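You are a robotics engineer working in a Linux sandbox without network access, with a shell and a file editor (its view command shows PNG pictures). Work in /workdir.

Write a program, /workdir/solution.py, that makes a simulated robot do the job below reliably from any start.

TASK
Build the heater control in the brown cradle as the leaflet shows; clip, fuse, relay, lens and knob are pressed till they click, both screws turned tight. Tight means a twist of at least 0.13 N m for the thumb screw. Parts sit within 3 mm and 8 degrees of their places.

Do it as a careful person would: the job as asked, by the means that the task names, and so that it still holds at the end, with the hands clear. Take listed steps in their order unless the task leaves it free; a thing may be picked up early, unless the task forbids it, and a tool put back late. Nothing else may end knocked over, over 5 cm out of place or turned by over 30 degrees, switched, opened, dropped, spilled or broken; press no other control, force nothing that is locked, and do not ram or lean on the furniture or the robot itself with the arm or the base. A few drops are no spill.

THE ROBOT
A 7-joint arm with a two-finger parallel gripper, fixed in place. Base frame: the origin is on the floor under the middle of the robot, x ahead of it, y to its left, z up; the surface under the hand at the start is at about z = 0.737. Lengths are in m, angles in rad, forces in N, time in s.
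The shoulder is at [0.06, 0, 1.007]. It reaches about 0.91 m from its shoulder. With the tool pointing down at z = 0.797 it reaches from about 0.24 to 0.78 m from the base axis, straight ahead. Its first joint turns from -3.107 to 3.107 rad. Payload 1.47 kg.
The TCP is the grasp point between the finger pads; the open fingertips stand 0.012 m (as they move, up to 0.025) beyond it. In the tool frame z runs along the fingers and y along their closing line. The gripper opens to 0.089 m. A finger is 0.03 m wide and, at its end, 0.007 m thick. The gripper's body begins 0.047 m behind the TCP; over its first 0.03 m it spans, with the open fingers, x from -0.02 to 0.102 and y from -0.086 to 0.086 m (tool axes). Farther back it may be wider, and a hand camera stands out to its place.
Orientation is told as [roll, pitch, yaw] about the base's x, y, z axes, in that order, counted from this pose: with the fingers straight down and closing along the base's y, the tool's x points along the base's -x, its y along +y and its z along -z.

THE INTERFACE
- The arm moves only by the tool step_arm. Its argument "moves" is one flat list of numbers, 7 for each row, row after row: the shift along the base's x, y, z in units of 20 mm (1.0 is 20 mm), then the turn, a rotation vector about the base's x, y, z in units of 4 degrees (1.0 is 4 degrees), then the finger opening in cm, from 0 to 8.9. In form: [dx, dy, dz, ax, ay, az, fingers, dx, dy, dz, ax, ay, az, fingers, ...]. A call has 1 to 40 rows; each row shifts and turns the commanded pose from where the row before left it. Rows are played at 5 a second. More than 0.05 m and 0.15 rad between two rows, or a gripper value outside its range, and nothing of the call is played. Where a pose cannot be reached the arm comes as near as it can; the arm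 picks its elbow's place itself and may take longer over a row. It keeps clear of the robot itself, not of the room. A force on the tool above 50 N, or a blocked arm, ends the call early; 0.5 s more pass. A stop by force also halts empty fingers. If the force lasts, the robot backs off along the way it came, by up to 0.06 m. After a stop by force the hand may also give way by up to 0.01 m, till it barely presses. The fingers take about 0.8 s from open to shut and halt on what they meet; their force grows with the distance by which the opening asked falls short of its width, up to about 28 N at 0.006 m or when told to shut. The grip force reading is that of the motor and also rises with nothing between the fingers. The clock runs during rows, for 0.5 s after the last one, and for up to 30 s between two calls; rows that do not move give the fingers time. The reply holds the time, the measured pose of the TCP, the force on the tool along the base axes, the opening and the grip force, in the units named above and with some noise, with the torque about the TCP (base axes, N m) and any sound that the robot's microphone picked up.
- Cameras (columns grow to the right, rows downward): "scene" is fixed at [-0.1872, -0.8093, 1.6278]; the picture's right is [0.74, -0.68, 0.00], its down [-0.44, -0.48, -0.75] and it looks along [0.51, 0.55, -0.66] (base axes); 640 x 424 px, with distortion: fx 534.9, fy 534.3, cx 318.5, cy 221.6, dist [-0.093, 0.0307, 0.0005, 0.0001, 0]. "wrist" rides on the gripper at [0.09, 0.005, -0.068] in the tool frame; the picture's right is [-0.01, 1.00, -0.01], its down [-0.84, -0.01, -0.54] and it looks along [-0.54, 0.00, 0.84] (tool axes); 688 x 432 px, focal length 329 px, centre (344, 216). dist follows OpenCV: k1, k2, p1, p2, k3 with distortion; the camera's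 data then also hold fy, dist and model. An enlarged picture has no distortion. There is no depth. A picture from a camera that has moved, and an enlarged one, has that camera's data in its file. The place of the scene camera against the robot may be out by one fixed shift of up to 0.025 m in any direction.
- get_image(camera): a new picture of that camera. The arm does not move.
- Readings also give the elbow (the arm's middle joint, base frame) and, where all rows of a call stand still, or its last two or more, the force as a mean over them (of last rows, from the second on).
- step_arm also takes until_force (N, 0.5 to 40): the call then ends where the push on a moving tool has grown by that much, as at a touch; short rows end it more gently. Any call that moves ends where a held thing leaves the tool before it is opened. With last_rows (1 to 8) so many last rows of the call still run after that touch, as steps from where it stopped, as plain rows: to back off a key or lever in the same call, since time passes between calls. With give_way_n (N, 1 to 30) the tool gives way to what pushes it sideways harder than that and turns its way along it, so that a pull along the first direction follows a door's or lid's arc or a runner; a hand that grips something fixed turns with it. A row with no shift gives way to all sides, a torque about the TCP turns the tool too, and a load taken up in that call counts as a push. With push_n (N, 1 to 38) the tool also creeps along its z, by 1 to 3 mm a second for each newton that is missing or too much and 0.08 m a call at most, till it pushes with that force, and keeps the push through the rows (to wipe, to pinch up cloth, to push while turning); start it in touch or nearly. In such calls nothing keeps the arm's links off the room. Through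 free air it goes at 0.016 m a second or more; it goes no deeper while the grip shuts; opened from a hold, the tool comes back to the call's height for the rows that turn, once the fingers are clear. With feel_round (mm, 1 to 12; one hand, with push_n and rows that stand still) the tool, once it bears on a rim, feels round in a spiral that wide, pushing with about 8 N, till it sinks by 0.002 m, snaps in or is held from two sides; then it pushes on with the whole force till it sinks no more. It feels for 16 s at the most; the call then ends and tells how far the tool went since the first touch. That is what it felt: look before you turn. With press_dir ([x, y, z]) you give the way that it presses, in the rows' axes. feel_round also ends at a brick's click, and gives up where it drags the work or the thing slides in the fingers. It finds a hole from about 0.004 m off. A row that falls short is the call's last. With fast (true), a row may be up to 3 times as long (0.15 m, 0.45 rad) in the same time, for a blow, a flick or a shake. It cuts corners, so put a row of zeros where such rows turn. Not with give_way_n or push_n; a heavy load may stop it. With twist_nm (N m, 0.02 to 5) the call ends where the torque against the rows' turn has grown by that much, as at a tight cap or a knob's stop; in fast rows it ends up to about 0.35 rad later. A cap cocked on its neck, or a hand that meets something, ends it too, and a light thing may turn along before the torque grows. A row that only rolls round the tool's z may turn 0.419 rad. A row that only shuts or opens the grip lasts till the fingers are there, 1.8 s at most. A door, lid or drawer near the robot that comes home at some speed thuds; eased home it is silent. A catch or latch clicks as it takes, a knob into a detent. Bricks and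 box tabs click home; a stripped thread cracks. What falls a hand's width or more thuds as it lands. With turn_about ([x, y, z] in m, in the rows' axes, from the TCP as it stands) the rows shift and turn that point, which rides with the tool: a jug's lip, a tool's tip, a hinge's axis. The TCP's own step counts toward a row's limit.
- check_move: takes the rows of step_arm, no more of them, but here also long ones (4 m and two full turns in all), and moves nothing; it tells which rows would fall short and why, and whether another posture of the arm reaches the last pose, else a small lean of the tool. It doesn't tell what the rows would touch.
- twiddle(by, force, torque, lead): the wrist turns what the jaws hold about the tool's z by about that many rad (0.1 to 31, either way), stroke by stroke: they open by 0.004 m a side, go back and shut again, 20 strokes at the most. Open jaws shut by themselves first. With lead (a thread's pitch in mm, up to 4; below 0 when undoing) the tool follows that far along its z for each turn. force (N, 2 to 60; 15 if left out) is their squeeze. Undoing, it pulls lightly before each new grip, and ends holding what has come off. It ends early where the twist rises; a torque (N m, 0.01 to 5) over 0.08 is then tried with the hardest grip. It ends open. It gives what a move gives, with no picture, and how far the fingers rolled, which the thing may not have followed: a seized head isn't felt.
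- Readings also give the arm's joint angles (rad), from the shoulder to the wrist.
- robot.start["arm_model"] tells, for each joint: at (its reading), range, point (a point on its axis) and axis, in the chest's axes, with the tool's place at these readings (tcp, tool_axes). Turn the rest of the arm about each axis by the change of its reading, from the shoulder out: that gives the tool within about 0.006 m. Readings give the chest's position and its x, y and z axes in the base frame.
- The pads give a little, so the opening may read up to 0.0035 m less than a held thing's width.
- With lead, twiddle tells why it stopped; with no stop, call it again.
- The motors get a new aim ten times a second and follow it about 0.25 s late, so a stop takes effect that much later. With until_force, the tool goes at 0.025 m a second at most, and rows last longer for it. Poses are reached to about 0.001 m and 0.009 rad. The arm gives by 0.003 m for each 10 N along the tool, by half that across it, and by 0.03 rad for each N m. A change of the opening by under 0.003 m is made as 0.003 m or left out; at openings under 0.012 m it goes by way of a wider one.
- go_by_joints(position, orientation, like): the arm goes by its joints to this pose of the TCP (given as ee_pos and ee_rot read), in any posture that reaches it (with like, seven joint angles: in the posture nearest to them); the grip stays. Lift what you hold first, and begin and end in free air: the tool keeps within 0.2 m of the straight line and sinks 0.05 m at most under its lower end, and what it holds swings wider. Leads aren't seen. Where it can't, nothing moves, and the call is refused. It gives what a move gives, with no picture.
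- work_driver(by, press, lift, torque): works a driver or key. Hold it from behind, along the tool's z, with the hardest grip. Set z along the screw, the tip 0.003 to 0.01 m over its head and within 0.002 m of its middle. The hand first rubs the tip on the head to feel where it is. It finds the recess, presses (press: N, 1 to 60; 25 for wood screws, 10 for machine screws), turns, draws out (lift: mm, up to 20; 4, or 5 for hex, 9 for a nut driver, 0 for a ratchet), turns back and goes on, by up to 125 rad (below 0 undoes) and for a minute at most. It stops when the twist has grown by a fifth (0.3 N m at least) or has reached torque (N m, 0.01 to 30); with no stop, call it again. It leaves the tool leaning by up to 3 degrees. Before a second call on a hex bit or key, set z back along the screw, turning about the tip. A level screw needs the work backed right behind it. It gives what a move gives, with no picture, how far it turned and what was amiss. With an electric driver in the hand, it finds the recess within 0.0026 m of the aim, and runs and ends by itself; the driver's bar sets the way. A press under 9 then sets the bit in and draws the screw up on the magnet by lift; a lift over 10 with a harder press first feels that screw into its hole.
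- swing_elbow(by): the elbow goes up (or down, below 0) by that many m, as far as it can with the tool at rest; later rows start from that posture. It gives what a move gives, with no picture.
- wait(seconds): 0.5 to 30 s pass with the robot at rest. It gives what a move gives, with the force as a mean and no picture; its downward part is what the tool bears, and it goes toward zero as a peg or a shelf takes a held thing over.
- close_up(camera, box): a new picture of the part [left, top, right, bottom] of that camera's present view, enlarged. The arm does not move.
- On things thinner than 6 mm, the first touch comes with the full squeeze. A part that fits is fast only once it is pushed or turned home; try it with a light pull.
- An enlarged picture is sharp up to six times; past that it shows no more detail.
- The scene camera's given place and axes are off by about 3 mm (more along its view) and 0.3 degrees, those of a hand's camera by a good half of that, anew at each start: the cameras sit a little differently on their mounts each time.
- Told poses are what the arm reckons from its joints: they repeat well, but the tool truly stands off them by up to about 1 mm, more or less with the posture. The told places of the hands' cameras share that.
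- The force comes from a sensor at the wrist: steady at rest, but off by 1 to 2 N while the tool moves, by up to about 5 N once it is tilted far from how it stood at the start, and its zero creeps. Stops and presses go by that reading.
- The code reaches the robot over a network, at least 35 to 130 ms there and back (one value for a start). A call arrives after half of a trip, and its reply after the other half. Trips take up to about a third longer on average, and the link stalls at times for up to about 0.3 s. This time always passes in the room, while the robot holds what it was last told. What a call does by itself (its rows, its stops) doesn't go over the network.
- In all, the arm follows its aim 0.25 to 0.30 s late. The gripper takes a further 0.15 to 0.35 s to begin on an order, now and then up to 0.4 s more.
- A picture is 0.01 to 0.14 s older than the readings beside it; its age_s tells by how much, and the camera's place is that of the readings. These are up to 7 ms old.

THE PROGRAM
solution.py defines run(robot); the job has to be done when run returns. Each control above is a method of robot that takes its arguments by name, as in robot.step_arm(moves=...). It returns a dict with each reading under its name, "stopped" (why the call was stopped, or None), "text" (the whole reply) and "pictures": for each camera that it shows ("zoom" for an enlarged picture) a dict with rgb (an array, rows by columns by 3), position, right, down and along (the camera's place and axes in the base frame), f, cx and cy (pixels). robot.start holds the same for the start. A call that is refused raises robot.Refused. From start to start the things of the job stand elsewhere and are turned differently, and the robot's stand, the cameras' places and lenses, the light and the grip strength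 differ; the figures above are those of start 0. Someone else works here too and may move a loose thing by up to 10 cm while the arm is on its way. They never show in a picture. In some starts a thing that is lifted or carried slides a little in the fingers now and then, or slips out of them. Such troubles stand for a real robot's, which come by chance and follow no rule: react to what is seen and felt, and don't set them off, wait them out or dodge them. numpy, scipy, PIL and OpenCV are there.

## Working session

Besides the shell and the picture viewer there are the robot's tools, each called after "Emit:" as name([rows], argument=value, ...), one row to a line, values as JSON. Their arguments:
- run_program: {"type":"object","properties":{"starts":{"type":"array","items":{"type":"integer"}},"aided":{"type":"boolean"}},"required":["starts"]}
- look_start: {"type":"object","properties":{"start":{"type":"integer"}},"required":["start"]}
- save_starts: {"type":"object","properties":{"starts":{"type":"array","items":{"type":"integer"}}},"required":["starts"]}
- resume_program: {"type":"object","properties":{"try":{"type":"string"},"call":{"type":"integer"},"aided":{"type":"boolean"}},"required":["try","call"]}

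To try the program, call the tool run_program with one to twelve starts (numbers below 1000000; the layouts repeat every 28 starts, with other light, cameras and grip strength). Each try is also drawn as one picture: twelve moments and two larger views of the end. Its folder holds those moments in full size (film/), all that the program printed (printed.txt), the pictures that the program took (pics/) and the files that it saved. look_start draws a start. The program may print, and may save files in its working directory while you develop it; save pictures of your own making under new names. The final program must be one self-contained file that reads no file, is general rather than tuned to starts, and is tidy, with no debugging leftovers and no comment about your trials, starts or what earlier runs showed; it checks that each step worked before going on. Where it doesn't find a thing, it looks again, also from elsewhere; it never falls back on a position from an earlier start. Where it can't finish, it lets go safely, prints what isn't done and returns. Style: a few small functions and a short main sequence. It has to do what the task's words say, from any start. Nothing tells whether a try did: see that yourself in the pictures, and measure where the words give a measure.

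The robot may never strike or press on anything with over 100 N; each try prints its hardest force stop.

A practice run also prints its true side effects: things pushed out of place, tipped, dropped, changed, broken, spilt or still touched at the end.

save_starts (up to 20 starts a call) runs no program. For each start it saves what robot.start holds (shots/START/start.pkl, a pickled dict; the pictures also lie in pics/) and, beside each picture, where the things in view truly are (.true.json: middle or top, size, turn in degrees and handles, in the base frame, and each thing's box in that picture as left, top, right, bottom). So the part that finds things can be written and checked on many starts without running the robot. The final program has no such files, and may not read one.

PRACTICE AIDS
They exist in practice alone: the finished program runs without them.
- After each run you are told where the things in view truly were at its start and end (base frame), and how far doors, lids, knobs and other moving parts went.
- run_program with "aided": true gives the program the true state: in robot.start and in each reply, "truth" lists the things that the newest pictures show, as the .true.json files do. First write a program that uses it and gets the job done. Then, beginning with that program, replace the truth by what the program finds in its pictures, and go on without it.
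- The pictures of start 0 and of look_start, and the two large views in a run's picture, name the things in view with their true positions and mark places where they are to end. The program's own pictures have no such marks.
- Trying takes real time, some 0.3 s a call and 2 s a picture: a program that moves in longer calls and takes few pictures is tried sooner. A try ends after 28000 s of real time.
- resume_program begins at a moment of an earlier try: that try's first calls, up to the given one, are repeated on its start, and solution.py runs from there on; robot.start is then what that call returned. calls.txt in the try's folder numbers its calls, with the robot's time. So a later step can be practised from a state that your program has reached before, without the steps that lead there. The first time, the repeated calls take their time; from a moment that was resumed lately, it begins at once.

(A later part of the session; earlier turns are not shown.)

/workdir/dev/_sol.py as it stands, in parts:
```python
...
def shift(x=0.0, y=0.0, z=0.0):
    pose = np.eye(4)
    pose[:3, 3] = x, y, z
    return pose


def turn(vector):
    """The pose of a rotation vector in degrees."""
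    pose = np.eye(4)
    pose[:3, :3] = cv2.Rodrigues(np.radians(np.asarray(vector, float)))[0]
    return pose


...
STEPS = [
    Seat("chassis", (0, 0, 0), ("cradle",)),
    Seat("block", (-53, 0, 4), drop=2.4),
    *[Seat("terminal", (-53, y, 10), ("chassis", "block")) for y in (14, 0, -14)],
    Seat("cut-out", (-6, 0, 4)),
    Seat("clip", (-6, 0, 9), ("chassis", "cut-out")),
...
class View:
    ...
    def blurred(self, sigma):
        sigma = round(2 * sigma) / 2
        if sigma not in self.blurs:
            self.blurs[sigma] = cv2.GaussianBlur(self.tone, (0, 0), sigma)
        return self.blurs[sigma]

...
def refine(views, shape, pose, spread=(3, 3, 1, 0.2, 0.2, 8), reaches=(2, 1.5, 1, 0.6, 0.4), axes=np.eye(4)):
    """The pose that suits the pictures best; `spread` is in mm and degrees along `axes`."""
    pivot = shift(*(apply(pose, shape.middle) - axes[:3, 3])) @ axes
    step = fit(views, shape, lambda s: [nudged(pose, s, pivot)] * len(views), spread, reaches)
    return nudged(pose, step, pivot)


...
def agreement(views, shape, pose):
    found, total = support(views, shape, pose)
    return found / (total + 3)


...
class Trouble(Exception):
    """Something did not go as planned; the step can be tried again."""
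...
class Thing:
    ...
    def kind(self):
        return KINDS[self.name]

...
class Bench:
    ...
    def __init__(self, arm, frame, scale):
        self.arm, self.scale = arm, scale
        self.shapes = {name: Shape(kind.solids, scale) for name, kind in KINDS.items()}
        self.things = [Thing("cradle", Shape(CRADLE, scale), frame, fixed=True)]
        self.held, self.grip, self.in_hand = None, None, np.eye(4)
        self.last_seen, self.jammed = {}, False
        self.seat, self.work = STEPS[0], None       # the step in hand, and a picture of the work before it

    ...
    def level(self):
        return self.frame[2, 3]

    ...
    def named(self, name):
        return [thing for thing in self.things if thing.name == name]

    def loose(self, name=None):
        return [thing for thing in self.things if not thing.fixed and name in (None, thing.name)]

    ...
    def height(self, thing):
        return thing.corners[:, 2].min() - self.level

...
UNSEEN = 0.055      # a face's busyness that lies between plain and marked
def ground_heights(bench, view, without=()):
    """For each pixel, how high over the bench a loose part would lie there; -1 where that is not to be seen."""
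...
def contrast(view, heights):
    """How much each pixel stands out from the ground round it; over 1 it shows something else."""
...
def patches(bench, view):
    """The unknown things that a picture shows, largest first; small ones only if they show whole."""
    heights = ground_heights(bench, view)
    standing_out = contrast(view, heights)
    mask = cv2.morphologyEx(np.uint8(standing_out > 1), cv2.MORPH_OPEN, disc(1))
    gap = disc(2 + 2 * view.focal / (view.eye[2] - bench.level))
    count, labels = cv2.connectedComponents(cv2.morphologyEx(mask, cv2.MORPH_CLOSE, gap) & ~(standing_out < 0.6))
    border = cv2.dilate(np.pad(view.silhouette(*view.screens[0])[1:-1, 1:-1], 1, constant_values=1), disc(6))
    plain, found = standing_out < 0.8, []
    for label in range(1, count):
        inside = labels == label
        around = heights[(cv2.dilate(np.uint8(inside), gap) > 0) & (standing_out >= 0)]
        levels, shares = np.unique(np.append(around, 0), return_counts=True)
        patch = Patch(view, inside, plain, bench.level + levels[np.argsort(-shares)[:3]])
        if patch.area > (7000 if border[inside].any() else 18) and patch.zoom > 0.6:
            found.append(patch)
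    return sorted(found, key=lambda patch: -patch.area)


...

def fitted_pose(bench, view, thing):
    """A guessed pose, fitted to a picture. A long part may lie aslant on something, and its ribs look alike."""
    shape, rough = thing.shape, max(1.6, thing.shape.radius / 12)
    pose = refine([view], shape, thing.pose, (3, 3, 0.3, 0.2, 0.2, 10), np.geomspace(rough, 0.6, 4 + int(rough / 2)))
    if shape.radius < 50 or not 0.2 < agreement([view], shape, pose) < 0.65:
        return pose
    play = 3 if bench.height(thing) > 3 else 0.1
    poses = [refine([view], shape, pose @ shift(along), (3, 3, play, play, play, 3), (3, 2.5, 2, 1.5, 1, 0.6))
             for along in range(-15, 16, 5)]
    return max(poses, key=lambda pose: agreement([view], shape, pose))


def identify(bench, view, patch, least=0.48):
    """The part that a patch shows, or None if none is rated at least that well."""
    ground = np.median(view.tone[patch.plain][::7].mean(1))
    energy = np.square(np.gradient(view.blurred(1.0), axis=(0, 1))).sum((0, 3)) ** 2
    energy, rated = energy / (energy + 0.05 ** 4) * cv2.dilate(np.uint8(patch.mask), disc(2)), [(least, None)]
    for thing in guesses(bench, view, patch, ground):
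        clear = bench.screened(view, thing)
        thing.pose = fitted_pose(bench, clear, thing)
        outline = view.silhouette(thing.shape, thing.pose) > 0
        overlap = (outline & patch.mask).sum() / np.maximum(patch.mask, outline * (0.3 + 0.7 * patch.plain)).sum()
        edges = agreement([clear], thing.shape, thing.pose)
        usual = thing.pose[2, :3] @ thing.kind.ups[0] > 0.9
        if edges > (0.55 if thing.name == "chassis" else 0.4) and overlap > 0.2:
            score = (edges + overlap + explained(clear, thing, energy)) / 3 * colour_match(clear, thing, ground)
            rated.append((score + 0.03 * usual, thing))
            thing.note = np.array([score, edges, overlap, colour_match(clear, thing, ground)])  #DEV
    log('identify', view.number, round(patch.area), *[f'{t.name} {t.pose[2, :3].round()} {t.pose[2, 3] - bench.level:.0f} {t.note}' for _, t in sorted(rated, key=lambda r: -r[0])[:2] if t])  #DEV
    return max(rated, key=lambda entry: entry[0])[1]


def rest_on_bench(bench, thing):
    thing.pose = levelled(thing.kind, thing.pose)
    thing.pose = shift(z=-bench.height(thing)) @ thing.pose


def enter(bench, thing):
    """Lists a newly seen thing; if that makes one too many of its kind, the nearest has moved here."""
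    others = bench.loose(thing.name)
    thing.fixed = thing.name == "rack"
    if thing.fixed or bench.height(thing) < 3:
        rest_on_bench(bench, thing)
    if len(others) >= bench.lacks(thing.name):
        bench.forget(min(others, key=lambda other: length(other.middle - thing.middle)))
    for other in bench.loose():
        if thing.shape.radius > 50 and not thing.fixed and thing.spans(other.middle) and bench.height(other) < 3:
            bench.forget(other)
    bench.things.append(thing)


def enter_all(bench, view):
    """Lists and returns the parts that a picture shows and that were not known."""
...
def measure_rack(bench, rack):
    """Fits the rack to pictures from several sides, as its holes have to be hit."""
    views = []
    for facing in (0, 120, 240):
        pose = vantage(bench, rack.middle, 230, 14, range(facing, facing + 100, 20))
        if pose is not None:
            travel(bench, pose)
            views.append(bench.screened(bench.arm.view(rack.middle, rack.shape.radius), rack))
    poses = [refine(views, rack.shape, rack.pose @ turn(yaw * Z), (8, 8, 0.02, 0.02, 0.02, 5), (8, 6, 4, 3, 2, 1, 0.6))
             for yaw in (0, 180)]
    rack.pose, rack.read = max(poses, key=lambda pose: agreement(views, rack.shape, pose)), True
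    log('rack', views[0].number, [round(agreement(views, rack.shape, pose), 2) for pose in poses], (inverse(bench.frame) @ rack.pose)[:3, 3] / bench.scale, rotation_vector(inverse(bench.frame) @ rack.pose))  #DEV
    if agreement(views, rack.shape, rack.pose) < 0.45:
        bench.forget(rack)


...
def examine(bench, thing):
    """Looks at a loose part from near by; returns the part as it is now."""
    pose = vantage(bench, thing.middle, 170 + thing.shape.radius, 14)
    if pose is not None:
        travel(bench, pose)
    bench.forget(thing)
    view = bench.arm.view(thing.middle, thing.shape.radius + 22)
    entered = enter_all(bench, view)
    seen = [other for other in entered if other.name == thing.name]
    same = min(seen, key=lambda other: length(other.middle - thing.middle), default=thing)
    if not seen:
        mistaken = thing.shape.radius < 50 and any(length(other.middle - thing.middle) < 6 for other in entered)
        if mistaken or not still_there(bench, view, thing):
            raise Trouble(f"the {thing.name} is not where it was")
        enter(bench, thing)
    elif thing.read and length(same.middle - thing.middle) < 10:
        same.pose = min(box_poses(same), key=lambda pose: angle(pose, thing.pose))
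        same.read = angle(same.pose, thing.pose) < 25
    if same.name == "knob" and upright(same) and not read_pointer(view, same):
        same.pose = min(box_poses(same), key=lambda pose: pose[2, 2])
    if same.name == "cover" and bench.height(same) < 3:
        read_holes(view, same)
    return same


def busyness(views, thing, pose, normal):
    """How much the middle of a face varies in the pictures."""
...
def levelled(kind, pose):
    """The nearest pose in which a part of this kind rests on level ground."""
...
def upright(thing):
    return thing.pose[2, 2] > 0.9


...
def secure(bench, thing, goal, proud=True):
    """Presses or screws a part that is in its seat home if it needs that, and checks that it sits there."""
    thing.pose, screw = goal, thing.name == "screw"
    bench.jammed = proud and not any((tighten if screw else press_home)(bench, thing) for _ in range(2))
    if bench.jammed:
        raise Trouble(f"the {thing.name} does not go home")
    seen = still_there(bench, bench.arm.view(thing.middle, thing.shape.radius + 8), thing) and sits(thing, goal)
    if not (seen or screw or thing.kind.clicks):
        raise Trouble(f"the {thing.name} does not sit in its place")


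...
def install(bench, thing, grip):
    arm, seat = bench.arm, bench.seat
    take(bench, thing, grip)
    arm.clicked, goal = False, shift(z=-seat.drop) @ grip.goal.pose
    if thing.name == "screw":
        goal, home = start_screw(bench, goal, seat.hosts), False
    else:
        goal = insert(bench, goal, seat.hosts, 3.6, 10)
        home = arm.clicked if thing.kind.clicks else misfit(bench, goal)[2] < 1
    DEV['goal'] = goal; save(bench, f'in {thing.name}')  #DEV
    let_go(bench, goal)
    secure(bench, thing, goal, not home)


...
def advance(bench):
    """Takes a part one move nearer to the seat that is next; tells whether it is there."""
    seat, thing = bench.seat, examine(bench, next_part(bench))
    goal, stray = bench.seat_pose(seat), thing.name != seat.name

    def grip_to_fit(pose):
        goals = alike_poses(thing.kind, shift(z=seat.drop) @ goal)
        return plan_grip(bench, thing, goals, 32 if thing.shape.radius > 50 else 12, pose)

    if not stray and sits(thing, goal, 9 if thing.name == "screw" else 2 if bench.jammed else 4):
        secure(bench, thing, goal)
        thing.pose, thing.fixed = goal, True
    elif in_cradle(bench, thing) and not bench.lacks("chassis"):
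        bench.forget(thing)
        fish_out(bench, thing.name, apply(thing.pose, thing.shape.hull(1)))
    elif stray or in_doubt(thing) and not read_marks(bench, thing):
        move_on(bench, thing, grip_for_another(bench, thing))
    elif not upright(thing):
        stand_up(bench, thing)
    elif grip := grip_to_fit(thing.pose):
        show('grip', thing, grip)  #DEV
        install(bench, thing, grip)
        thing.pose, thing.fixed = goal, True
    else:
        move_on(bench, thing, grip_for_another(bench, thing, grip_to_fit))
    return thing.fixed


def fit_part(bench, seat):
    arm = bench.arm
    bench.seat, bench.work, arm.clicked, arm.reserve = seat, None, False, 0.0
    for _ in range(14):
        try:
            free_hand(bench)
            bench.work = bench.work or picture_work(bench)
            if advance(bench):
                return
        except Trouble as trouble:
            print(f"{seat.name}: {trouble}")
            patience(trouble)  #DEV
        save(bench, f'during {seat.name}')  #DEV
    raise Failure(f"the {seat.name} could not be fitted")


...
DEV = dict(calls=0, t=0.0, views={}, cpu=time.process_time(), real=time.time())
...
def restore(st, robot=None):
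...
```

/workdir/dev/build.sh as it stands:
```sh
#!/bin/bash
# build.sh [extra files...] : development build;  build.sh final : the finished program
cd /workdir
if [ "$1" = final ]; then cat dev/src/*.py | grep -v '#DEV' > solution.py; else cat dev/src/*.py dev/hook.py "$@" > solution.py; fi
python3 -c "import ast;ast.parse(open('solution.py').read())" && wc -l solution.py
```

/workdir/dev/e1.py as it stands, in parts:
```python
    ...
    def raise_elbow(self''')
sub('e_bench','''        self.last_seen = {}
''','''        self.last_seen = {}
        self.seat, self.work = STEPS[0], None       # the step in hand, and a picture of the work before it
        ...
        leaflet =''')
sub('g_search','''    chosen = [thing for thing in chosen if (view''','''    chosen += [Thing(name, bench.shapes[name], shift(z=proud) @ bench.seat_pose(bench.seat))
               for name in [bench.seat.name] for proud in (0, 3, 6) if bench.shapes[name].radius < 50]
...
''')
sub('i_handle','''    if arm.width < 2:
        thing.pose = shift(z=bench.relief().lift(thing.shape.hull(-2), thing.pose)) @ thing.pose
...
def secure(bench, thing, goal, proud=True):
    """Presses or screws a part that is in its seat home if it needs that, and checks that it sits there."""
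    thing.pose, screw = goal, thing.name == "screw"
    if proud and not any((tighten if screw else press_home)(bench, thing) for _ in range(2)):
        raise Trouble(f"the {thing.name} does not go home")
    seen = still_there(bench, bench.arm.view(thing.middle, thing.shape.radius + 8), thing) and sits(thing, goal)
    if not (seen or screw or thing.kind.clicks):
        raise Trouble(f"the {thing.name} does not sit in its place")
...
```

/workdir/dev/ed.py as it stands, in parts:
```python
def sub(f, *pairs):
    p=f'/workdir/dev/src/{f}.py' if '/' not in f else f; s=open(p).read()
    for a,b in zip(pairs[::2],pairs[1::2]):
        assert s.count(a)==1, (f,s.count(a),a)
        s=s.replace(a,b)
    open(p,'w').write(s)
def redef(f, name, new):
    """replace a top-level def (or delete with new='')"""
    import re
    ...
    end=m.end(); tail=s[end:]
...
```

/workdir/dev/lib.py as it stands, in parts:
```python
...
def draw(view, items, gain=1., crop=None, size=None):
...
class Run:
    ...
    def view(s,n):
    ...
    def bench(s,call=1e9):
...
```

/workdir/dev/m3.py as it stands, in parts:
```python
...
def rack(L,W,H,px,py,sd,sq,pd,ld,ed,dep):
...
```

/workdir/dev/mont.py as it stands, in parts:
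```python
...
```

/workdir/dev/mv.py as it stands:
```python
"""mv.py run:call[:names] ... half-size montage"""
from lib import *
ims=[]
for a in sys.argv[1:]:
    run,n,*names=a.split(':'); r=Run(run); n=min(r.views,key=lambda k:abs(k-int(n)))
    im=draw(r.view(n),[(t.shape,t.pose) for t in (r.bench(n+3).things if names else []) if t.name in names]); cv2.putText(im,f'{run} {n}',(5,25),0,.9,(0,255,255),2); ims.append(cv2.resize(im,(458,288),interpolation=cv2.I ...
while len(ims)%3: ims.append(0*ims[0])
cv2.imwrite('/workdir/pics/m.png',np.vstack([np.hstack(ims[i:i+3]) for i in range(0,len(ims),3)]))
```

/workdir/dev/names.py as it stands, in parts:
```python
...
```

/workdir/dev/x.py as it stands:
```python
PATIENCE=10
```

View /workdir/pics/m.png

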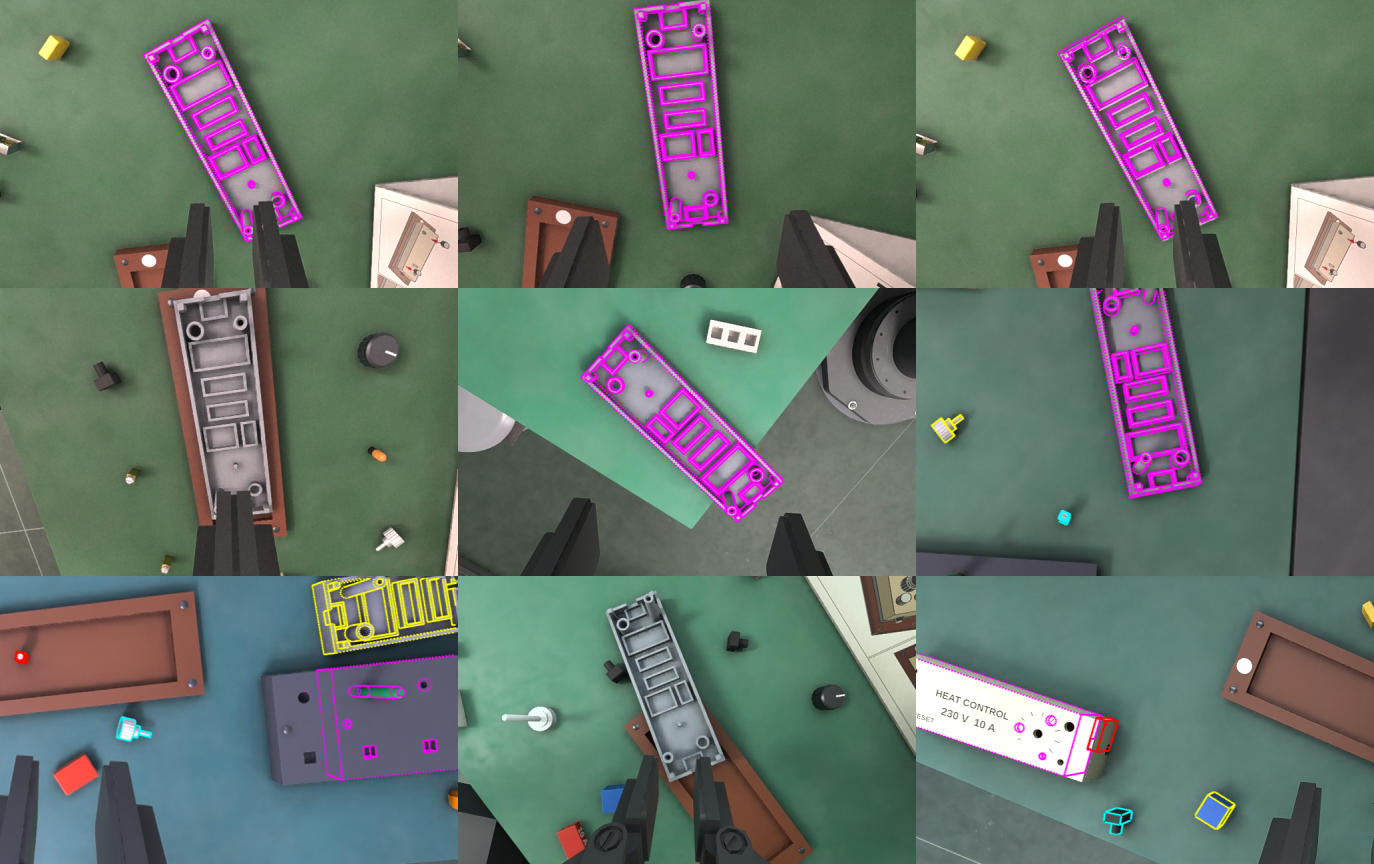

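```bash
cd /workdir/dev && cat > e.py <<'E'
from ed import *
sub('g_search','''    play = 3 if bench.height(thing) > 3 else 0.1
    poses = [refine([view], shape, pose @ shift(along), (3, 3, play, play, play, 3), (3, 2.5, 2, 1.5, 1, 0.6))
''','''    play = 0.1 if thing.name == "rack" else 3
    poses = [refine([view], shape, pose @ shift(along), (3, 3, play, play, play, 3), (3, 3, 2.5, 2, 1.5, 1, 0.6))
''',
'''    poses = [refine(views, rack.shape, rack.pose @ turn(yaw * Z), (8, 8, 0.02, 0.02, 0.02, 5), (8, 6, 4, 3, 2, 1, 0.6))
             for yaw in (0, 180)]
''','''    starts = [rack.pose @ shift(along) @ turn(yaw * Z) for along in range(-46, 47, 23) for yaw in (0, 180)]
    poses = [refine(views, rack.shape, pose, (8, 8, 0.02, 0.02, 0.02, 5), (8, 6, 4, 3, 2, 1, 0.6)) for pose in starts]
''','[round(agreement(views, rack.shape, pose), 2) for pose in poses]','agreement(views, rack.shape, rack.pose)',
'rack.pose) < 0.45:','rack.pose) < 0.55:',
'''    if thing.fixed or bench.height(thing) < 3:
        rest_on_bench(bench, thing)
''','''    level = Thing(thing.name, thing.shape, levelled(thing.kind, thing.pose))
    if thing.fixed or bench.height(level) < 3:
        thing.pose = shift(z=-bench.height(level)) @ level.pose
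''',
'''    standing_out = contrast(view, heights)
''','''    standing_out, redness = contrast(view, heights), view.blurred(1.0) @ (1, -1, 0)
    cradle = (heights > 0) & (heights < 14 * bench.scale) & (not bench.named("chassis"))
    if cradle.any() and np.percentile(redness[cradle], 25) < 0.1:
        standing_out[cradle] = 2 * (redness[cradle] < 0.15)
''',
'''    if same.name == "cover" and''','''    if len(same.kind.marks) == 1 and upright(same) and busyness([view], same, same.pose, Z) < UNSEEN:
        same.read = False
    if same.name == "cover" and''')
redef('g_search','rest_on_bench','')
sub('e_bench','self.last_seen, self.jammed = {}, False','''self.last_seen = {}
        self.jams = 0       # how often in a row the part in hand has not gone home''')
sub('i_handle','''    bench.jammed = proud and not any((tighten if screw else press_home)(bench, thing) for _ in range(2))
    if bench.jammed:
        raise Trouble(f"the {thing.name} does not go home")
''','''    if proud and not any((tighten if screw else press_home)(bench, thing) for _ in range(2)):
        bench.jams += 1
        raise Trouble(f"the {thing.name} does not go home")
''','''    arm.clicked, goal = False, shift''','''    arm.clicked, bench.jams, goal = False, 0, shift''')
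sub('j_main','9 if thing.name == "screw" else 2 if bench.jammed else 4','9 if thing.name == "screw" else 4 - 2.5 * bench.jams',
'bench.seat, bench.work, arm.clicked, arm.reserve = seat, None, False, 0.0','bench.seat, bench.work, bench.jams, arm.clicked, arm.reserve = seat, None, 0, False, 0.0')
E
python3 e.py; grep -n rest_on_bench src/*; cat > t1.py <<'E'
from lib import *
DEV['verbose']=1; ims=[]
for run,n in [('043_start19',123),('043_start19',178),('034_start11',114),('034_start11',116),('042_start15',61),('043_start19',182)]:
    r=Run(run); b=r.bench(n); b.seat=STEPS[0]
    for t in b.loose('chassis'): b.things.remove(t)
    v=r.view(n); t0=time.time(); e=enter_all(b,v); print(run,n,round(time.time()-t0,1),[(t.name,t.pose[2].round(2)-(0,0,0,b.level)) for t in e])
    ims.append(cv2.resize(draw(v,[(t.shape,t.pose) for t in e]),(458,288),interpolation=cv2.INTER_AREA))
cv2.imwrite('/workdir/pics/m.png',np.vstack([np.hstack(ims[i:i+3]) for i in (0,3)]))
out=[]
for d in sorted(glob.glob('../runs/04[23]*')+glob.glob('../runs/03[48]*')):
    r=Run(d.split('/')[-1]); res=[]
    for tag in ('before chassis','before block'):
        st=[s for s in r.states if s['tag']==tag]
        if not st: continue
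        b=restore(st[0]); b.things=[t for t in b.things if t.name!='chassis']; v=r.view(min(k for k in r.views if k>st[0]['call']))
        h=ground_heights(b,v); red=(v.blurred(1.)@(1,-1,0))[(h>0)&(h<14*b.scale)]; res.append(np.percentile(red,[25,85]).round(2))
    print(d[-7:],*res,end='; ')
E
python3 t1.py | cut -c1-1700
```

```text
identify 123 11053 chassis [-0. -0.  1.] -1 [0.76 0.62 0.94 0.98] cover [-0. -0.  1.] -12 [0.5  0.65 0.94 0.85]
043_start19 123 3.2 [('chassis', array([-0., -0.,  1., -0.]))]
identify 178 11131 chassis [-0. -0.  1.] 10 [0.85 0.86 0.94 0.99] chassis [-0. -0.  1.] 10 [0.85 0.86 0.94 0.99]
043_start19 178 9.7 [('chassis', array([-0.04, -0.01,  1.  ,  9.57]))]
identify 114 12526 chassis [0. 0. 1.] 11 [0.84 0.84 0.96 0.97]
identify 114 37
identify 114 344 cut-out [-1.  0.  0.] 16 [0.47 0.45 0.78 0.77]
identify 114 173 lamp [1. 0. 0.] 16 [0.36 0.46 0.44 0.73]
identify 114 170 clip [-0.  0.  1.] 12 [0.66 0.42 0.69 1.  ]
identify 114 51
identify 114 147 lamp [1. 0. 0.] 15 [0.38 0.44 0.52 0.73]
identify 114 66 terminal [-0. -0. -1.] 32 [0.37 0.42 0.56 0.6 ]
identify 114 79
identify 114 51
034_start11 114 17.2 [('chassis', array([ 0.1 ,  0.03,  0.99, 10.64])), ('clip', array([-0.  ,  0.  ,  1.  , 11.71]))]
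identify 116 11611 chassis [0. 0. 1.] 12 [0.86 0.83 0.96 0.99] cover [0. 0. 1.] 0 [0.53 0.74 0.95 0.85]
identify 116 32
034_start11 116 4.3 [('chassis', array([ 0.08,  0.01,  1.  , 11.82]))]
identify 61 11752 chassis [ 0. -0.  1.] -1 [0.83 0.76 0.99 0.97]
identify 61 374 screw [ 1.  0. -0.] 9 [0.85 0.87 0.91 1.  ]
identify 61 111 terminal [ 0. -0.  1.] -0 [0.8  0.69 0.88 0.95] terminal [0. 0. 1.] -0 [0.79 0.68 0.87 0.96]
042_start15 61 4.3 [('chassis', array([ 0., -0.,  1.,  0.])), ('screw', array([ 1. ,  0. , -0. ,  8.9])), ('terminal', array([ 0., -0.,  1.,  0.]))]
identify 182 35
043_start19 182 1.5 []Traceback (most recent call last):
  File "/workdir/dev/t1.py", line 16, in <module>
    h=ground_heights(b,v); red=(v.blurred(1.)@(1,-1,0))[(h>0)&(h<14*b.scale)]; res.append(np.percentile(red,[25,85]).round(2))
                                                                                          ~~~~~~~~~~~~~^^^^^^^^^^^^^
    return _quantile_unchecked(
        a, q, axis, out, overwrite_input, method, keepdims, weights)
    return _ureduce(a,
                    func=_quantile_ureduce_func,
    ...<5 lines>...
                    overwrite_input=overwrite_input,
                    method=method)
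    r = func(a, **kwargs)
    result = _quantile(arr,
                       quantiles=q,
    ...<2 lines>...
                       out=out,
                       weights=wgt)
    slices_having_nans = np.isnan(arr[-1, ...])
                                  ~~~^^^^^^^^^
IndexError: index -1 is out of bounds for axis 0 with size 0
```

View /workdir/pics/m.png

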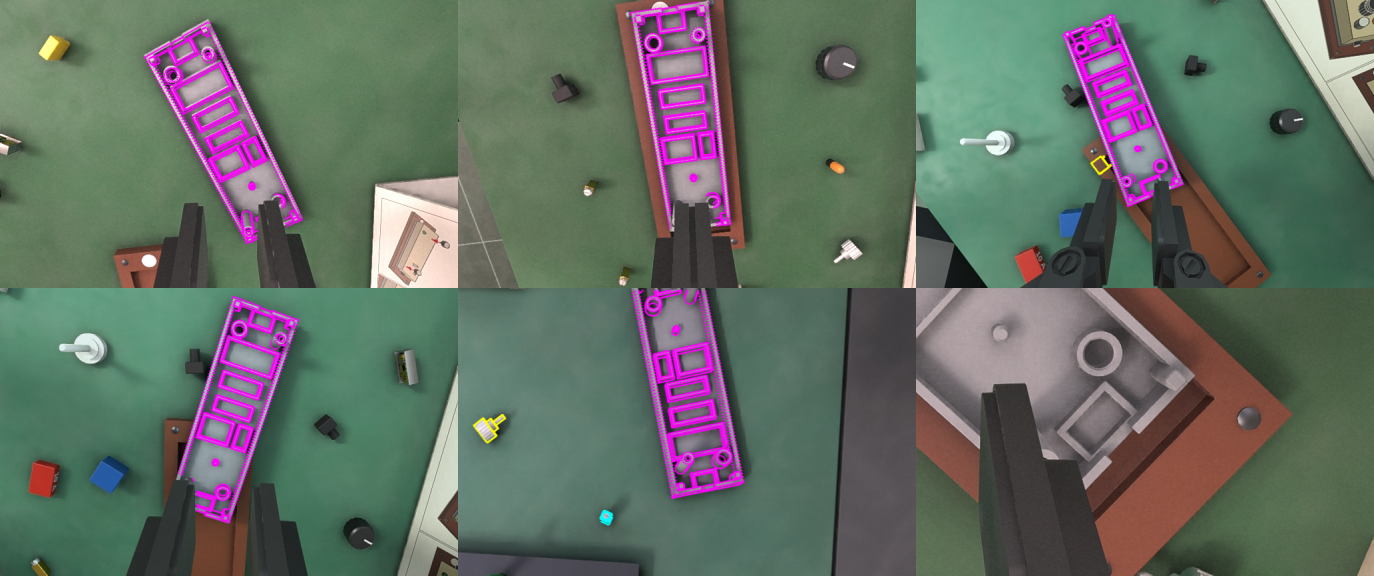

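```bash
cd /workdir/dev && cat > e.py <<'E'
from ed import *
redef('g_search','fitted_pose','''def fitted_pose(view, thing):
    """A guessed pose, fitted to a picture. A long part may lie aslant on something, and its ribs look alike."""
    shape, rough, play = thing.shape, max(1.6, thing.shape.radius / 12), 0.1 if thing.name == "rack" else 3
    pose = refine([view], shape, thing.pose, (3, 3, 0.3, 0.2, 0.2, 10), np.geomspace(rough, 0.6, 4 + int(rough / 2)))
    for shifts, reaches in ((range(-15, 16, 5), (3, 3, 2.5, 2, 1.5, 1, 0.6)), ((-2, 0, 2), (1, 1, 0.8, 0.6))):
        if shape.radius > 50 and 0.2 < agreement([view], shape, pose) < 0.7:
            poses = [refine([view], shape, pose @ shift(x), (3, 3, play, play, play, 3), reaches) for x in shifts]
            pose = max(poses, key=lambda pose: agreement([view], shape, pose))
    return pose
''')
sub('g_search','fitted_pose(bench, clear','fitted_pose(clear','else 0.4) and overlap > 0.2:','else 0.4) and overlap > 0.2 and bench.height(thing) > -6:')
E
python3 e.py; cat > t1.py <<'E'
from lib import *
DEV['verbose']=1; ims=[]
for run,n in [('043_start19',123),('043_start24',56)]:
    r=Run(run); b=r.bench(n); b.seat=STEPS[0]
    for t in b.loose('chassis'): b.things.remove(t)
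    v=r.view(n); t0=time.time(); identify(b,v,patches(b,v)[0]); print(time.time()-t0)
for d in sorted(glob.glob('../runs/04[23]*')+glob.glob('../runs/03[68]*')):
    r=Run(d.split('/')[-1]); res=[]
    for tag in ('before chassis','before block'):
        st=[s for s in r.states if s['tag']==tag]
        if not st: continue
        b=restore(st[0]); b.things=[t for t in b.things if t.name!='chassis']; v=r.view(min(k for k in r.views if k>st[0]['call']))
        h=ground_heights(b,v); red=(v.blurred(1.)@(1,-1,0))[(h>0)&(h<14*b.scale)]
        if len(red): res+=list(np.percentile(red,[5,25] if 'chas' in tag else [25,50]).round(2))
    print(d[-2:],*res,end='; ')
E
python3 t1.py | cut -c1-1700
```

```text
identify 123 11053 chassis [-0. -0.  1.] 0 [0.85 0.84 0.94 0.99]
3.5703256130218506
identify 56 12027 cover [ 0. -0.  1.] 0 [0.7  0.75 0.91 0.99] cover [-0.  0.  1.] 0 [0.69 0.74 0.91 0.99]
3.2314913272857666
11 0.26 0.32 -0.07 -0.06; 12; 13 0.25 0.3 -0.03 -0.02; t8 0.32 0.37 0.03 0.04; t1 0.37 0.44 0.07 0.08; t2 0.2 0.28 -0.05 -0.05; t3 0.31 0.42 0.03 0.04; t6; 12 0.23 0.29 -0.07 -0.06; 14 0.25 0.32 -0.04 -0.03; 15 0.29 0.39 0.03 0.04; 16 0.33 0.41 0.01 0.02; 17 0.34 0.41 0.0 0.01; 18 0.24 0.3 -0.09 -0.08; 19 0.35 0.41; t6 0.28 0.34 -0.03 -0.02; 19 0.35 0.41; 20 0.36 0.42 0.03 0.04; 21 0.29 0.35 0.0 0.01; 22 0.31 0.4 -0.02 -0.01; 23 0.3 0.35 0.0 0.01; 24 0.14 0.28 -0.04 -0.03; 25 0.26 0.32 -0.01 -0.01; 26 0.24 0.3 -0.02 -0.01; 
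```

```bash
cd /workdir/dev && sed -i 's/redness\[cradle\], 25) < 0.1:/redness[cradle], 25) < 0.15:/' src/g_search.py && ./build.sh dev/x.py && python3 names.py
```

```text
2229 solution.py
undefined set() unused {'pose_key', 'os', '_', '__init__', 'sys', 'run'}
```

Emit:
run_program(starts=[19,20,21,24])

```text
start 19: the program ran to its end; ended at 1492 s after 783 calls; force stops 0; side effects: none; picture: runs/045_start19/film.png
truly, at the start (base frame, m): grey chassis middle [0.564, 0.072, 0.765], turned -75.0 degrees; ceramic terminal block middle [0.33, 0.167, 0.753], turned -51.0 degrees; brass terminal middle [0.308, -0.387, 0.757], turned 67.0 degrees; brass terminal middle [0.362, -0.27, 0.757], turned -120.0 degrees; brass terminal middle [0.357, -0.166, 0.757], turned -30.0 degrees; bimetal cut-out middle [0.358, 0.115, 0.755], turned -125.0 degrees; yellow capacitor middle [0.439, 0.178, 0.756], turned 36.0 degrees; cord grommet middle [0.361, -0.071, 0.755], turned 103.0 degrees; cord grommet middle [0.326, 0.074, 0.755], turned 73.0 degrees; neon lamp middle [0.475, -0.196, 0.765], turned 74.0 degrees; white cam spindle middle [0.663, 0.226, 0.773], turned 180.0 degrees; green reset plunger middle [0.384, -0.382, 0.776], turned -94.0 degrees; cream cover middle [0.483, -0.416, 0.76], turned -72.0 degrees; copper saddle clip middle [0.268, -0.306, 0.752], turned 49.0 degrees; red fuse carrier middle [0.357, 0.342, 0.751], turned -70.0 degrees; blue relay middle [0.411, 0.278, 0.755], turned -15.0 degrees
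truly, at the end (base frame, m): grey chassis middle [0.459, -0.14, 0.771], turned -94.0 degrees; cream cover middle [0.459, -0.14, 0.779], turned -94.0 degrees; thumb screw middle [0.483, -0.068, 0.795], turned -41.0 degrees; thumb screw middle [0.435, -0.212, 0.795], turned 109.0 degrees; amber lens middle [0.468, -0.214, 0.797], turned -165.0 degrees; dial knob middle [0.455, -0.187, 0.806], turned -94.0 degrees; heater control leaflet middle [0.768, -0.23, 0.885], turned -96.0 degrees
terminal: the terminal cannot be gripped
terminal: the terminal cannot be gripped
ALL DONE

start 20: the program ran to its end; ended at 1570 s after 844 calls; force stops 0; side effects: none; picture: runs/045_start20/film.png
truly, at the start (base frame, m): grey chassis middle [0.203, 0.661, 0.75], turned -37.0 degrees; ceramic terminal block middle [0.043, 0.553, 0.739], turned 49.0 degrees; brass terminal middle [0.516, 0.369, 0.742], turned -60.0 degrees; brass terminal middle [0.425, 0.082, 0.742], turned 2.0 degrees; brass terminal middle [0.536, 0.253, 0.742], turned 76.0 degrees; bimetal cut-out middle [0.405, 0.504, 0.741], turned -138.0 degrees; yellow capacitor middle [0.12, 0.532, 0.741], turned 117.0 degrees; cord grommet middle [-0.027, 0.603, 0.741], turned -4.0 degrees; cord grommet middle [0.193, 0.31, 0.741], turned -41.0 degrees; neon lamp middle [0.544, -0.016, 0.744], turned 39.0 degrees; white cam spindle middle [0.079, 0.586, 0.758], turned 89.0 degrees; green reset plunger middle [0.501, 0.159, 0.76], turned -46.0 degrees; cream cover middle [0.693, 0.264, 0.745], turned -98.0 degrees; copper saddle clip middle [0.378, 0.554, 0.738], turned 113.0 degrees; red fuse carrier middle [0.324, 0.294, 0.737], turned -145.0 degrees; blue relay middle [0.325,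 0.657, 0.741], turned 46.0 degrees
truly, at the end (base frame, m): grey chassis middle [0.37, 0.377, 0.756], turned -46.0 degrees; cord grommet middle [0.431, 0.314, 0.751], turned -46.0 degrees; green reset plunger middle [0.311, 0.416, 0.762], turned 27.0 degrees; cream cover middle [0.37, 0.377, 0.764], turned -46.0 degrees; thumb screw middle [0.334, 0.439, 0.778], turned -143.0 degrees; thumb screw middle [0.406, 0.315, 0.778], turned -17.0 degrees; amber lens middle [0.428, 0.338, 0.781], turned 13.0 degrees; dial knob middle [0.401, 0.346, 0.789], turned -46.0 degrees
clip: the jaws missed the clip
clip: the jaws missed the clip
clip: the jaws missed the clip
relay: the arm stopped: stopped in row 3: the held thing left the tool; the commanded pose is now the measured one
ALL DONE

start 21: the program ran to its end; ended at 1275 s after 769 calls; force stops 0; side effects: none; picture: runs/045_start21/film.png
truly, at the start (base frame, m): grey chassis middle [0.547, 0.237, 0.758], turned -37.0 degrees; ceramic terminal block middle [0.245, 0.617, 0.746], turned 27.0 degrees; brass terminal middle [0.647, 0.322, 0.75], turned 25.0 degrees; brass terminal middle [0.57, 0.384, 0.75], turned 26.0 degrees; brass terminal middle [0.267, 0.459, 0.756], turned 124.0 degrees; bimetal cut-out middle [0.084, 0.556, 0.748], turned 31.0 degrees; yellow capacitor middle [0.195, 0.285, 0.749], turned 160.0 degrees; cord grommet middle [0.14, 0.349, 0.748], turned -155.0 degrees; cord grommet middle [0.071, 0.443, 0.748], turned 26.0 degrees; neon lamp middle [0.255, 0.516, 0.764], turned -176.0 degrees; white cam spindle middle [0.027, 0.779, 0.766], turned 66.0 degrees; green reset plunger middle [0.44, 0.235, 0.769], turned -40.0 degrees; cream cover middle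 [0.23, 0.794, 0.753], turned 44.0 degrees; copper saddle clip middle [-0.065, 0.699, 0.745], turned -48.0 degrees; red fuse carrier middle [0.225, 0.355, 0.744], turned 77.0 degrees; blue relay middle [0.163, 0.573, 0.748], turned 46.0 degrees
truly, at the end (base frame, m): grey chassis middle [0.287, 0.436, 0.764], turned -41.0 degrees; ceramic terminal block middle [0.245, 0.472, 0.756], turned -41.0 degrees; bimetal cut-out middle [0.283, 0.44, 0.759], turned -40.0 degrees; yellow capacitor middle [0.312, 0.437, 0.759], turned 139.0 degrees; cord grommet middle [0.215, 0.498, 0.759], turned 140.0 degrees; cord grommet middle [0.36, 0.374, 0.759], turned -40.0 degrees; neon lamp middle [0.353, 0.4, 0.762], turned -176.0 degrees; white cam spindle middle [0.324, 0.405, 0.777], turned 90.0 degrees; green reset plunger middle [0.219, 0.472, 0.771], turned -1.0 degrees; cream cover middle [0.23, 0.794, 0.753], turned 44.0 degrees; copper saddle clip middle [0.282, 0.44, 0.762], turned 141.0 degrees; red fuse carrier middle [0.265, 0.455, 0.76], turned -40.0 degrees; blue relay middle [0.295, 0.417, 0.762], turned -41.0 degrees; thumb screw middle [0.52, 0.069, 0.748], turned 173.0 degrees; thumb screw middle [0.288, 0.344, 0.748], turned -60.0 degrees; dial knob middle [-0.064, 0.531, 0.748], turned -146.0 degrees
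terminal: the terminal is not where it was
fuse: the arm stopped on its way (stopped in row 35: the held thing left the tool; the commanded pose is now the measured one)
<run_path>.Failure: no cover is to be seen

start 24: the program ran to its end; ended at 872 s after 448 calls; force stops 0; side effects: none; picture: runs/045_start24/film.png
truly, at the start (base frame, m): grey chassis middle [0.628, 0.206, 0.765], turned 79.0 degrees; ceramic terminal block middle [0.234, 0.648, 0.754], turned 62.0 degrees; brass terminal middle [0.631, 0.348, 0.758], turned 130.0 degrees; brass terminal middle [0.504, 0.402, 0.758], turned 38.0 degrees; brass terminal middle [0.692, 0.097, 0.758], turned -125.0 degrees; bimetal cut-out middle [0.463, 0.508, 0.756], turned 72.0 degrees; yellow capacitor middle [0.475, 0.409, 0.757], turned 96.0 degrees; cord grommet middle [0.19, 0.337, 0.756], turned -125.0 degrees; cord grommet middle [0.417, 0.248, 0.756], turned 108.0 degrees; neon lamp middle [0.553, -0.064, 0.76], turned -111.0 degrees; white cam spindle middle [0.329, 0.725, 0.773], turned 103.0 degrees; green reset plunger middle [0.555, 0.122, 0.776], turned -48.0 degrees; cream cover middle [0.142, 0.462, 0.761], turned -43.0 degrees; copper saddle clip middle [0.026, 0.607, 0.754], turned -158.0 degrees; red fuse carrier middle [0.425, 0.577, 0.753], turned 160.0 degrees; blue relay middle [0.276, 0.309, 0.756], turned -57.0 degrees
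truly, at the end (base frame, m): grey chassis middle [0.43, 0.345, 0.771], turned -48.0 degrees; ceramic terminal block middle [0.396, 0.383, 0.764], turned -48.0 degrees; bimetal cut-out middle [0.426, 0.35, 0.766], turned -48.0 degrees; yellow capacitor middle [0.475, 0.409, 0.757], turned 96.0 degrees; cord grommet middle [0.19, 0.337, 0.756], turned -125.0 degrees; cord grommet middle [0.417, 0.248, 0.756], turned 108.0 degrees; white cam spindle middle [0.329, 0.725, 0.773], turned 103.0 degrees; green reset plunger middle [0.555, 0.122, 0.776], turned -48.0 degrees; cream cover middle [0.142, 0.462, 0.761], turned -43.0 degrees; copper saddle clip middle [0.092, 0.623, 0.754], turned 90.0 degrees; blue relay middle [0.276, 0.309, 0.756], turned -57.0 degrees; thumb screw middle [0.485, 0.045, 0.756], turned -68.0 degrees; dial knob middle [0.325, 0.207, 0.756], turned 67.0 degrees
<run_path>.Failure: the clip could not be fitted
```

```bash
cd /workdir/dev && ./sm '045*' | cut -c1-420; ./lg 045_start24 285 'SAVE|settle' | head -24; ./lg 045_start20 240 'SAVE|settle' | head -24;  ./lg 045_start21 0 'SAVE|settle' | grep -E "cover|identify [0-9]+ [0-9]{4,}" | head -20
```

```text
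045_start19 t1488 c90 r1222 rack 59 0.81 [263.66 -78.28 -0.03] [ 0. -0.01 -0.04]|chas p (-0.1)|bloc x8(1.0)|term (-0.3)|term (-0.0)|term <205 terminal cannot be gripped> <207 terminal cannot be gripped> p (-0.2)|cut- (0.0)|clip p (1.2) P14(-0.2)|capa (-0.1)|rela p (1.4) P34(-0.2)|fuse p (1.0) P16(-0.2)|grom (3.0) P33(-0.7)|grom (2.2) P11(-0.3)|plun (0.1)|spin (-0.3)|lamp (-0.1)|cove (-0.1)|scre r (5.2)|scre p r (5.9)
045_start20 t1567 c109 r1269 rack 59 0.8 [280.12 -82.97 -0.03] [ 0. -0.02 -0.02]|chas (0.1)|bloc (0.2)|term (-0.0)|term (0.0)|term (0.1)|cut- (-0.1)|clip <231 jaws missed the clip> <250 jaws missed the clip> <269 jaws missed the clip> p p (1.4) P24(-0.2)|capa (0.1)|rela p <396 arm stopped: stopped in row 3: the h> (1.6) P30(-0.5)|fuse p (1.2) P10(-0.1)|grom (2.4) P13(-0.3)|grom (1.8) P9(0.4)|plun (-1.7)|spin (-0.2)|l
045_start21 t1274 c225 r968 rack 62 0.79 [259.45 -76.66 0.01] [ 0. -0.04 -0.03] FOUND 18 of 20|chas p p (0.5)|bloc (0.6)|term (0.1)|term (-0.2)|term <258 terminal is not where it was> (0.3)|cut- (0.1)|clip p (1.4) P18(-0.4)|capa (2.7) P0(-0.1)|rela p (1.3) P23(0.1)|fuse p <477 arm stopped on its way (stopped in r> p x2(3.4) P14(-0.1)|grom (1.7) P10(-0.1)|grom (1.9) P11(-0.1)|plun (-0.5)|spin p (0.2)|lamp (0.2)|cove
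045_start24 t872 c91 r603 rack 57 0.82 [280.98 -82.82 -0.01] [-0.01 0.01 -0.04]|chas (0.2)|bloc (1.1) P-0(-0.3)|term (0.0)|term (0.7)|term (0.3)|cut- x3(0.1)|clip p p p p p p p p p p p p p p
287 put [-.41 .08 .82] [-.4 -.3 .6]
291 identify 291 143 clip [. . -1.] 14 [.53 .62 .59 .83]
291 aside clip merit .37 w 12.7 mid [-9.6 -. 20.8] | f/l [-180. -5.] lift 1.3 gap 8 tw 81 | f/l [-. 66.] lift .2 gap 5 tw -132
293 take clip 293 .6 foot -.0 [-. -. -1.] [-.05 -.07 .]
296 shut 12.7 12.75 [-.57 -.68 -.01] [-.2 .1 .3]
297 hold clip 297 .57 [.62 -.15 .] [-.01 -. .03] 12.7
300 put [.92 -.19 1.76] [-.5 -.2 1.]
304 identify 304 192 clip [-. -. -1.] 14 [.84 .91 .84 1.] clip [. 1. .] 6 [.64 .57 .72 .97]
304 aside clip merit .37 w 12.7 mid [-9.6 -. 20.8] | f/l [-180. -5.] lift 1.3 gap 8 tw 81 | f/l [. 66.] lift .2 gap 5 tw -132
306 take clip 306 .94 foot -.0 [-. . -1.] [.45 -.14 -.]
309 shut 12.7 12.75 [.2 -.48 -.87] [-.1 -.1 .3]
310 hold clip 310 .91 [.29 .07 .] [-.05 .01 .05] 12.7
313 put [-1.19 .62 2.31] [-.7 -.6 1.]
317 identify 317 143 clip [. . -1.] 14 [.55 .67 .59 .83]
317 aside clip merit .37 w 12.7 mid [-9.6 . 20.8] | f/l [-180. -5.] lift 1.3 gap 8 tw 81 | f/l [-. 66.] lift .2 gap 5 tw -132
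319 take clip 319 .57 foot -.0 [-. -. -1.] [.3 -.63 -.]
322 shut 12.7 12.75 [-.73 .63 .01] [. -.3 .1]
323 hold clip 323 .56 [.35 -. .] [-.01 . .06] 12.7
326 put [.03 .41 1.96] [-.5 -.6 1.]
330 identify 330 192 clip [-. -. -1.] 14 [.83 .88 .84 1.] clip [. 1. .] 6 [.57 .55 .72 .89]
330 aside clip merit .37 w 12.7 mid [-9.6 -. 20.8] | f/l [-180. -5.] lift 1.3 gap 8 tw 81 | f/l [. 66.] lift .2 gap 5 tw -132
332 take clip 332 .94 foot -.0 [-. . -1.] [.85 -.37 -.]
335 shut 12.7 12.75 [-.34 -.47 -.22] [-.1 -.1 .3]
336 hold clip 336 .82 [.14 -.2 .] [-.05 .07 .06] 12.7
240 identify 240 320 clip [-. 1. -.] 5 [.95 .96 .95 1.] clip [. 1. .] 6 [.87 .81 .94 .99]
242 identify 242 158 clip [-. -. -1.] 14 [.6 .67 .64 .89]
242 aside clip merit .95 w 11.4 mid [. . 18.6] | f/l [-68. .] lift .0 gap 8 tw -52 | f/l [-60. .] lift .0 gap 8 tw -60
245 take clip 245 .5 foot -.0 [. . -1.] [. .2 -.]
248 shut 14.5 11.38 [-.45 .39 -.11] [-.3 -.1 -.2]
250 TROUBLE the jaws missed the clip
252 fallen 222 252 .11
255 identify 255 127
256 identify 256 330
256 identify 256 146
256 identify 256 153
256 identify 256 21
259 identify 259 317 clip [-. 1. -.] 6 [.94 .96 .94 1.] clip [. 1. .] 6 [.85 .8 .94 .98]
261 identify 261 161 clip [-. -. -1.] 14 [.62 .68 .66 .9] clip [. 1. -.] 6 [.48 .59 .62 .76]
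261 aside clip merit .95 w 11.4 mid [. . 18.6] | f/l [-68. .] lift .0 gap 8 tw -52 | f/l [-60. .] lift .0 gap 8 tw -60
264 take clip 264 .52 foot -.0 [. . -1.] [.06 -.15 -.]
267 shut 14.5 11.38 [.1 -.02 -.51] [-.5 .2 .]
269 TROUBLE the jaws missed the clip
271 fallen 222 271 .08
274 identify 274 122
275 identify 275 331
275 identify 275 144
275 identify 275 155
275 identify 275 22
48 identify 48 1422 block [. -. 1.] 0 [.91 .86 .98 1.] block [. . -1.] 14 [.83 .96 .98 1.]
49 identify 49 1019 relay [1. . .] 9 [.86 .89 .98 1.] relay [1. -. .] 9 [.86 .89 .98 1.]
56 identify 56 16422 rack [-. -. 1.] -0 [.52 .49 .71 .96]
56 identify 56 7206 chassis [-. . 1.] -0 [.86 .82 .99 .99]
56 identify 56 4553 block [1. . -.] 9 [.31 .46 .27 .98]
56 identify 56 2276 block [. . -1.] 14 [.45 .4 .59 .95]
56 identify 56 2271 block [-. -. -1.] 14 [.47 .45 .58 .96]
56 identify 56 4553 block [1. . -.] 9 [.31 .46 .27 .98]
56 identify 56 2276 block [. . -1.] 14 [.45 .4 .59 .95]
56 identify 56 2271 block [-. -. -1.] 14 [.47 .45 .58 .96]
57 identify 57 4587
57 identify 57 2292
57 identify 57 2289
58 identify 58 1123 knob [-. -. 1.] -0 [.71 .67 .97 .94] knob [-. . 1.] 0 [.71 .7 .97 .93]
70 identify 70 1071 fuse [1. -. .] 5 [.76 .93 .98 .9] fuse [1. . -.] 5 [.76 .93 .98 .9]
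177 identify 177 12307 chassis [. . 1.] -0 [.84 .81 .97 .98]
198 identify 198 1037 block [. -. 1.] 0 [.94 .93 .98 1.] block [. -. -1.] 14 [.81 .97 .98 1.]
```

```bash
cd /workdir/dev && ./lg 045_start24 262 'SAVE|settle' | head -12 | cut -c1-150; ./lg 045_start21 40 | head -14 | cut -c1-100;  python3 mv.py 045_start24:291 045_start24:293 045_start24:304 045_start20:240 045_start20:242 045_start20:245 045_start21:42 045_start21:43 045_start19:205
```

```text
264 identify 264 150 clip [-. . -1.] 14 [.57 .71 .61 .83]
264 aside clip merit .26 w 12.7 mid [-9.9 . 23.3] | f/l [-248. -10.] lift 2.9 gap 8 tw 155 | f/l [-180. 61.] lift .4 gap 8 tw 134
266 take clip 266 .79 foot -.0 [-. -. -1.] [1.03 -2.91 -.]
269 shut 12.7 12.75 [-.79 -.05 -.36] [.1 .1 .1]
270 hold clip 270 .62 [.36 -.2 .] [-.04 .02 -.02] 12.7
273 put [-.9 -.07 3.05] [.4 .7 .7]
277 identify 277 202 clip [-. -. -1.] 14 [.91 .91 .87 1.] clip [-. 1. .] 6 [.67 .63 .75 .89]
277 aside clip merit .45 w 12.7 mid [-9.6 -. 20.8] | f/l [-181. -5.] lift 1.3 gap 8 tw 77 | f/l [. 66.] lift .2 gap 5 tw -132
279 take clip 279 .94 foot -.0 [-. . -1.] [. .04 .]
282 shut 12.7 12.75 [-.19 .14 -.14] [-.1 .3 .4]
283 hold clip 283 .84 [-.71 -.19 -.] [-.04 .05 .05] 12.7
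287 put [-.41 .08 .82] [-.4 -.3 .6]
57 there plunger 57 .65 .89
66 rack 62 .79 [259.45 -76.66 .01] [. -.04 -.03]
78 there screw 78 .78 .81
87 there screw 87 .79 .89
132 there terminal 132 .66 .34
136 there terminal 136 .58 .72
147 level [. 80. 24.41] .31 [.5 -.2 2.4]
147 FOUND 18 of 20 ['clip', 'relay', 'screw', 'fuse', 'screw', 'lens', 'terminal']
151 aside terminal merit .88 w 8.3 mid [-. -. 18.2] | f/l [-237. -.] lift .0 gap 8 tw 123 | f/l [-24
153 take terminal 153 .85 foot 6.17 [. -. 1.] [-.18 .19 -.]
156 shut 8.4 8.33 [.17 -.31 .27] [.4 .3 .3]
157 hold terminal 157 .59 [-.35 -.06 -.] [.01 .07 -.01] 8.4
160 put [.49 .48 -.11] [.3 .1 .7]
164 aside lamp merit .86 w 7.6 mid [-. -. 23.4] | f/l [-219. .] lift .0 gap 8 tw 109 | f/l [-240. .]
```

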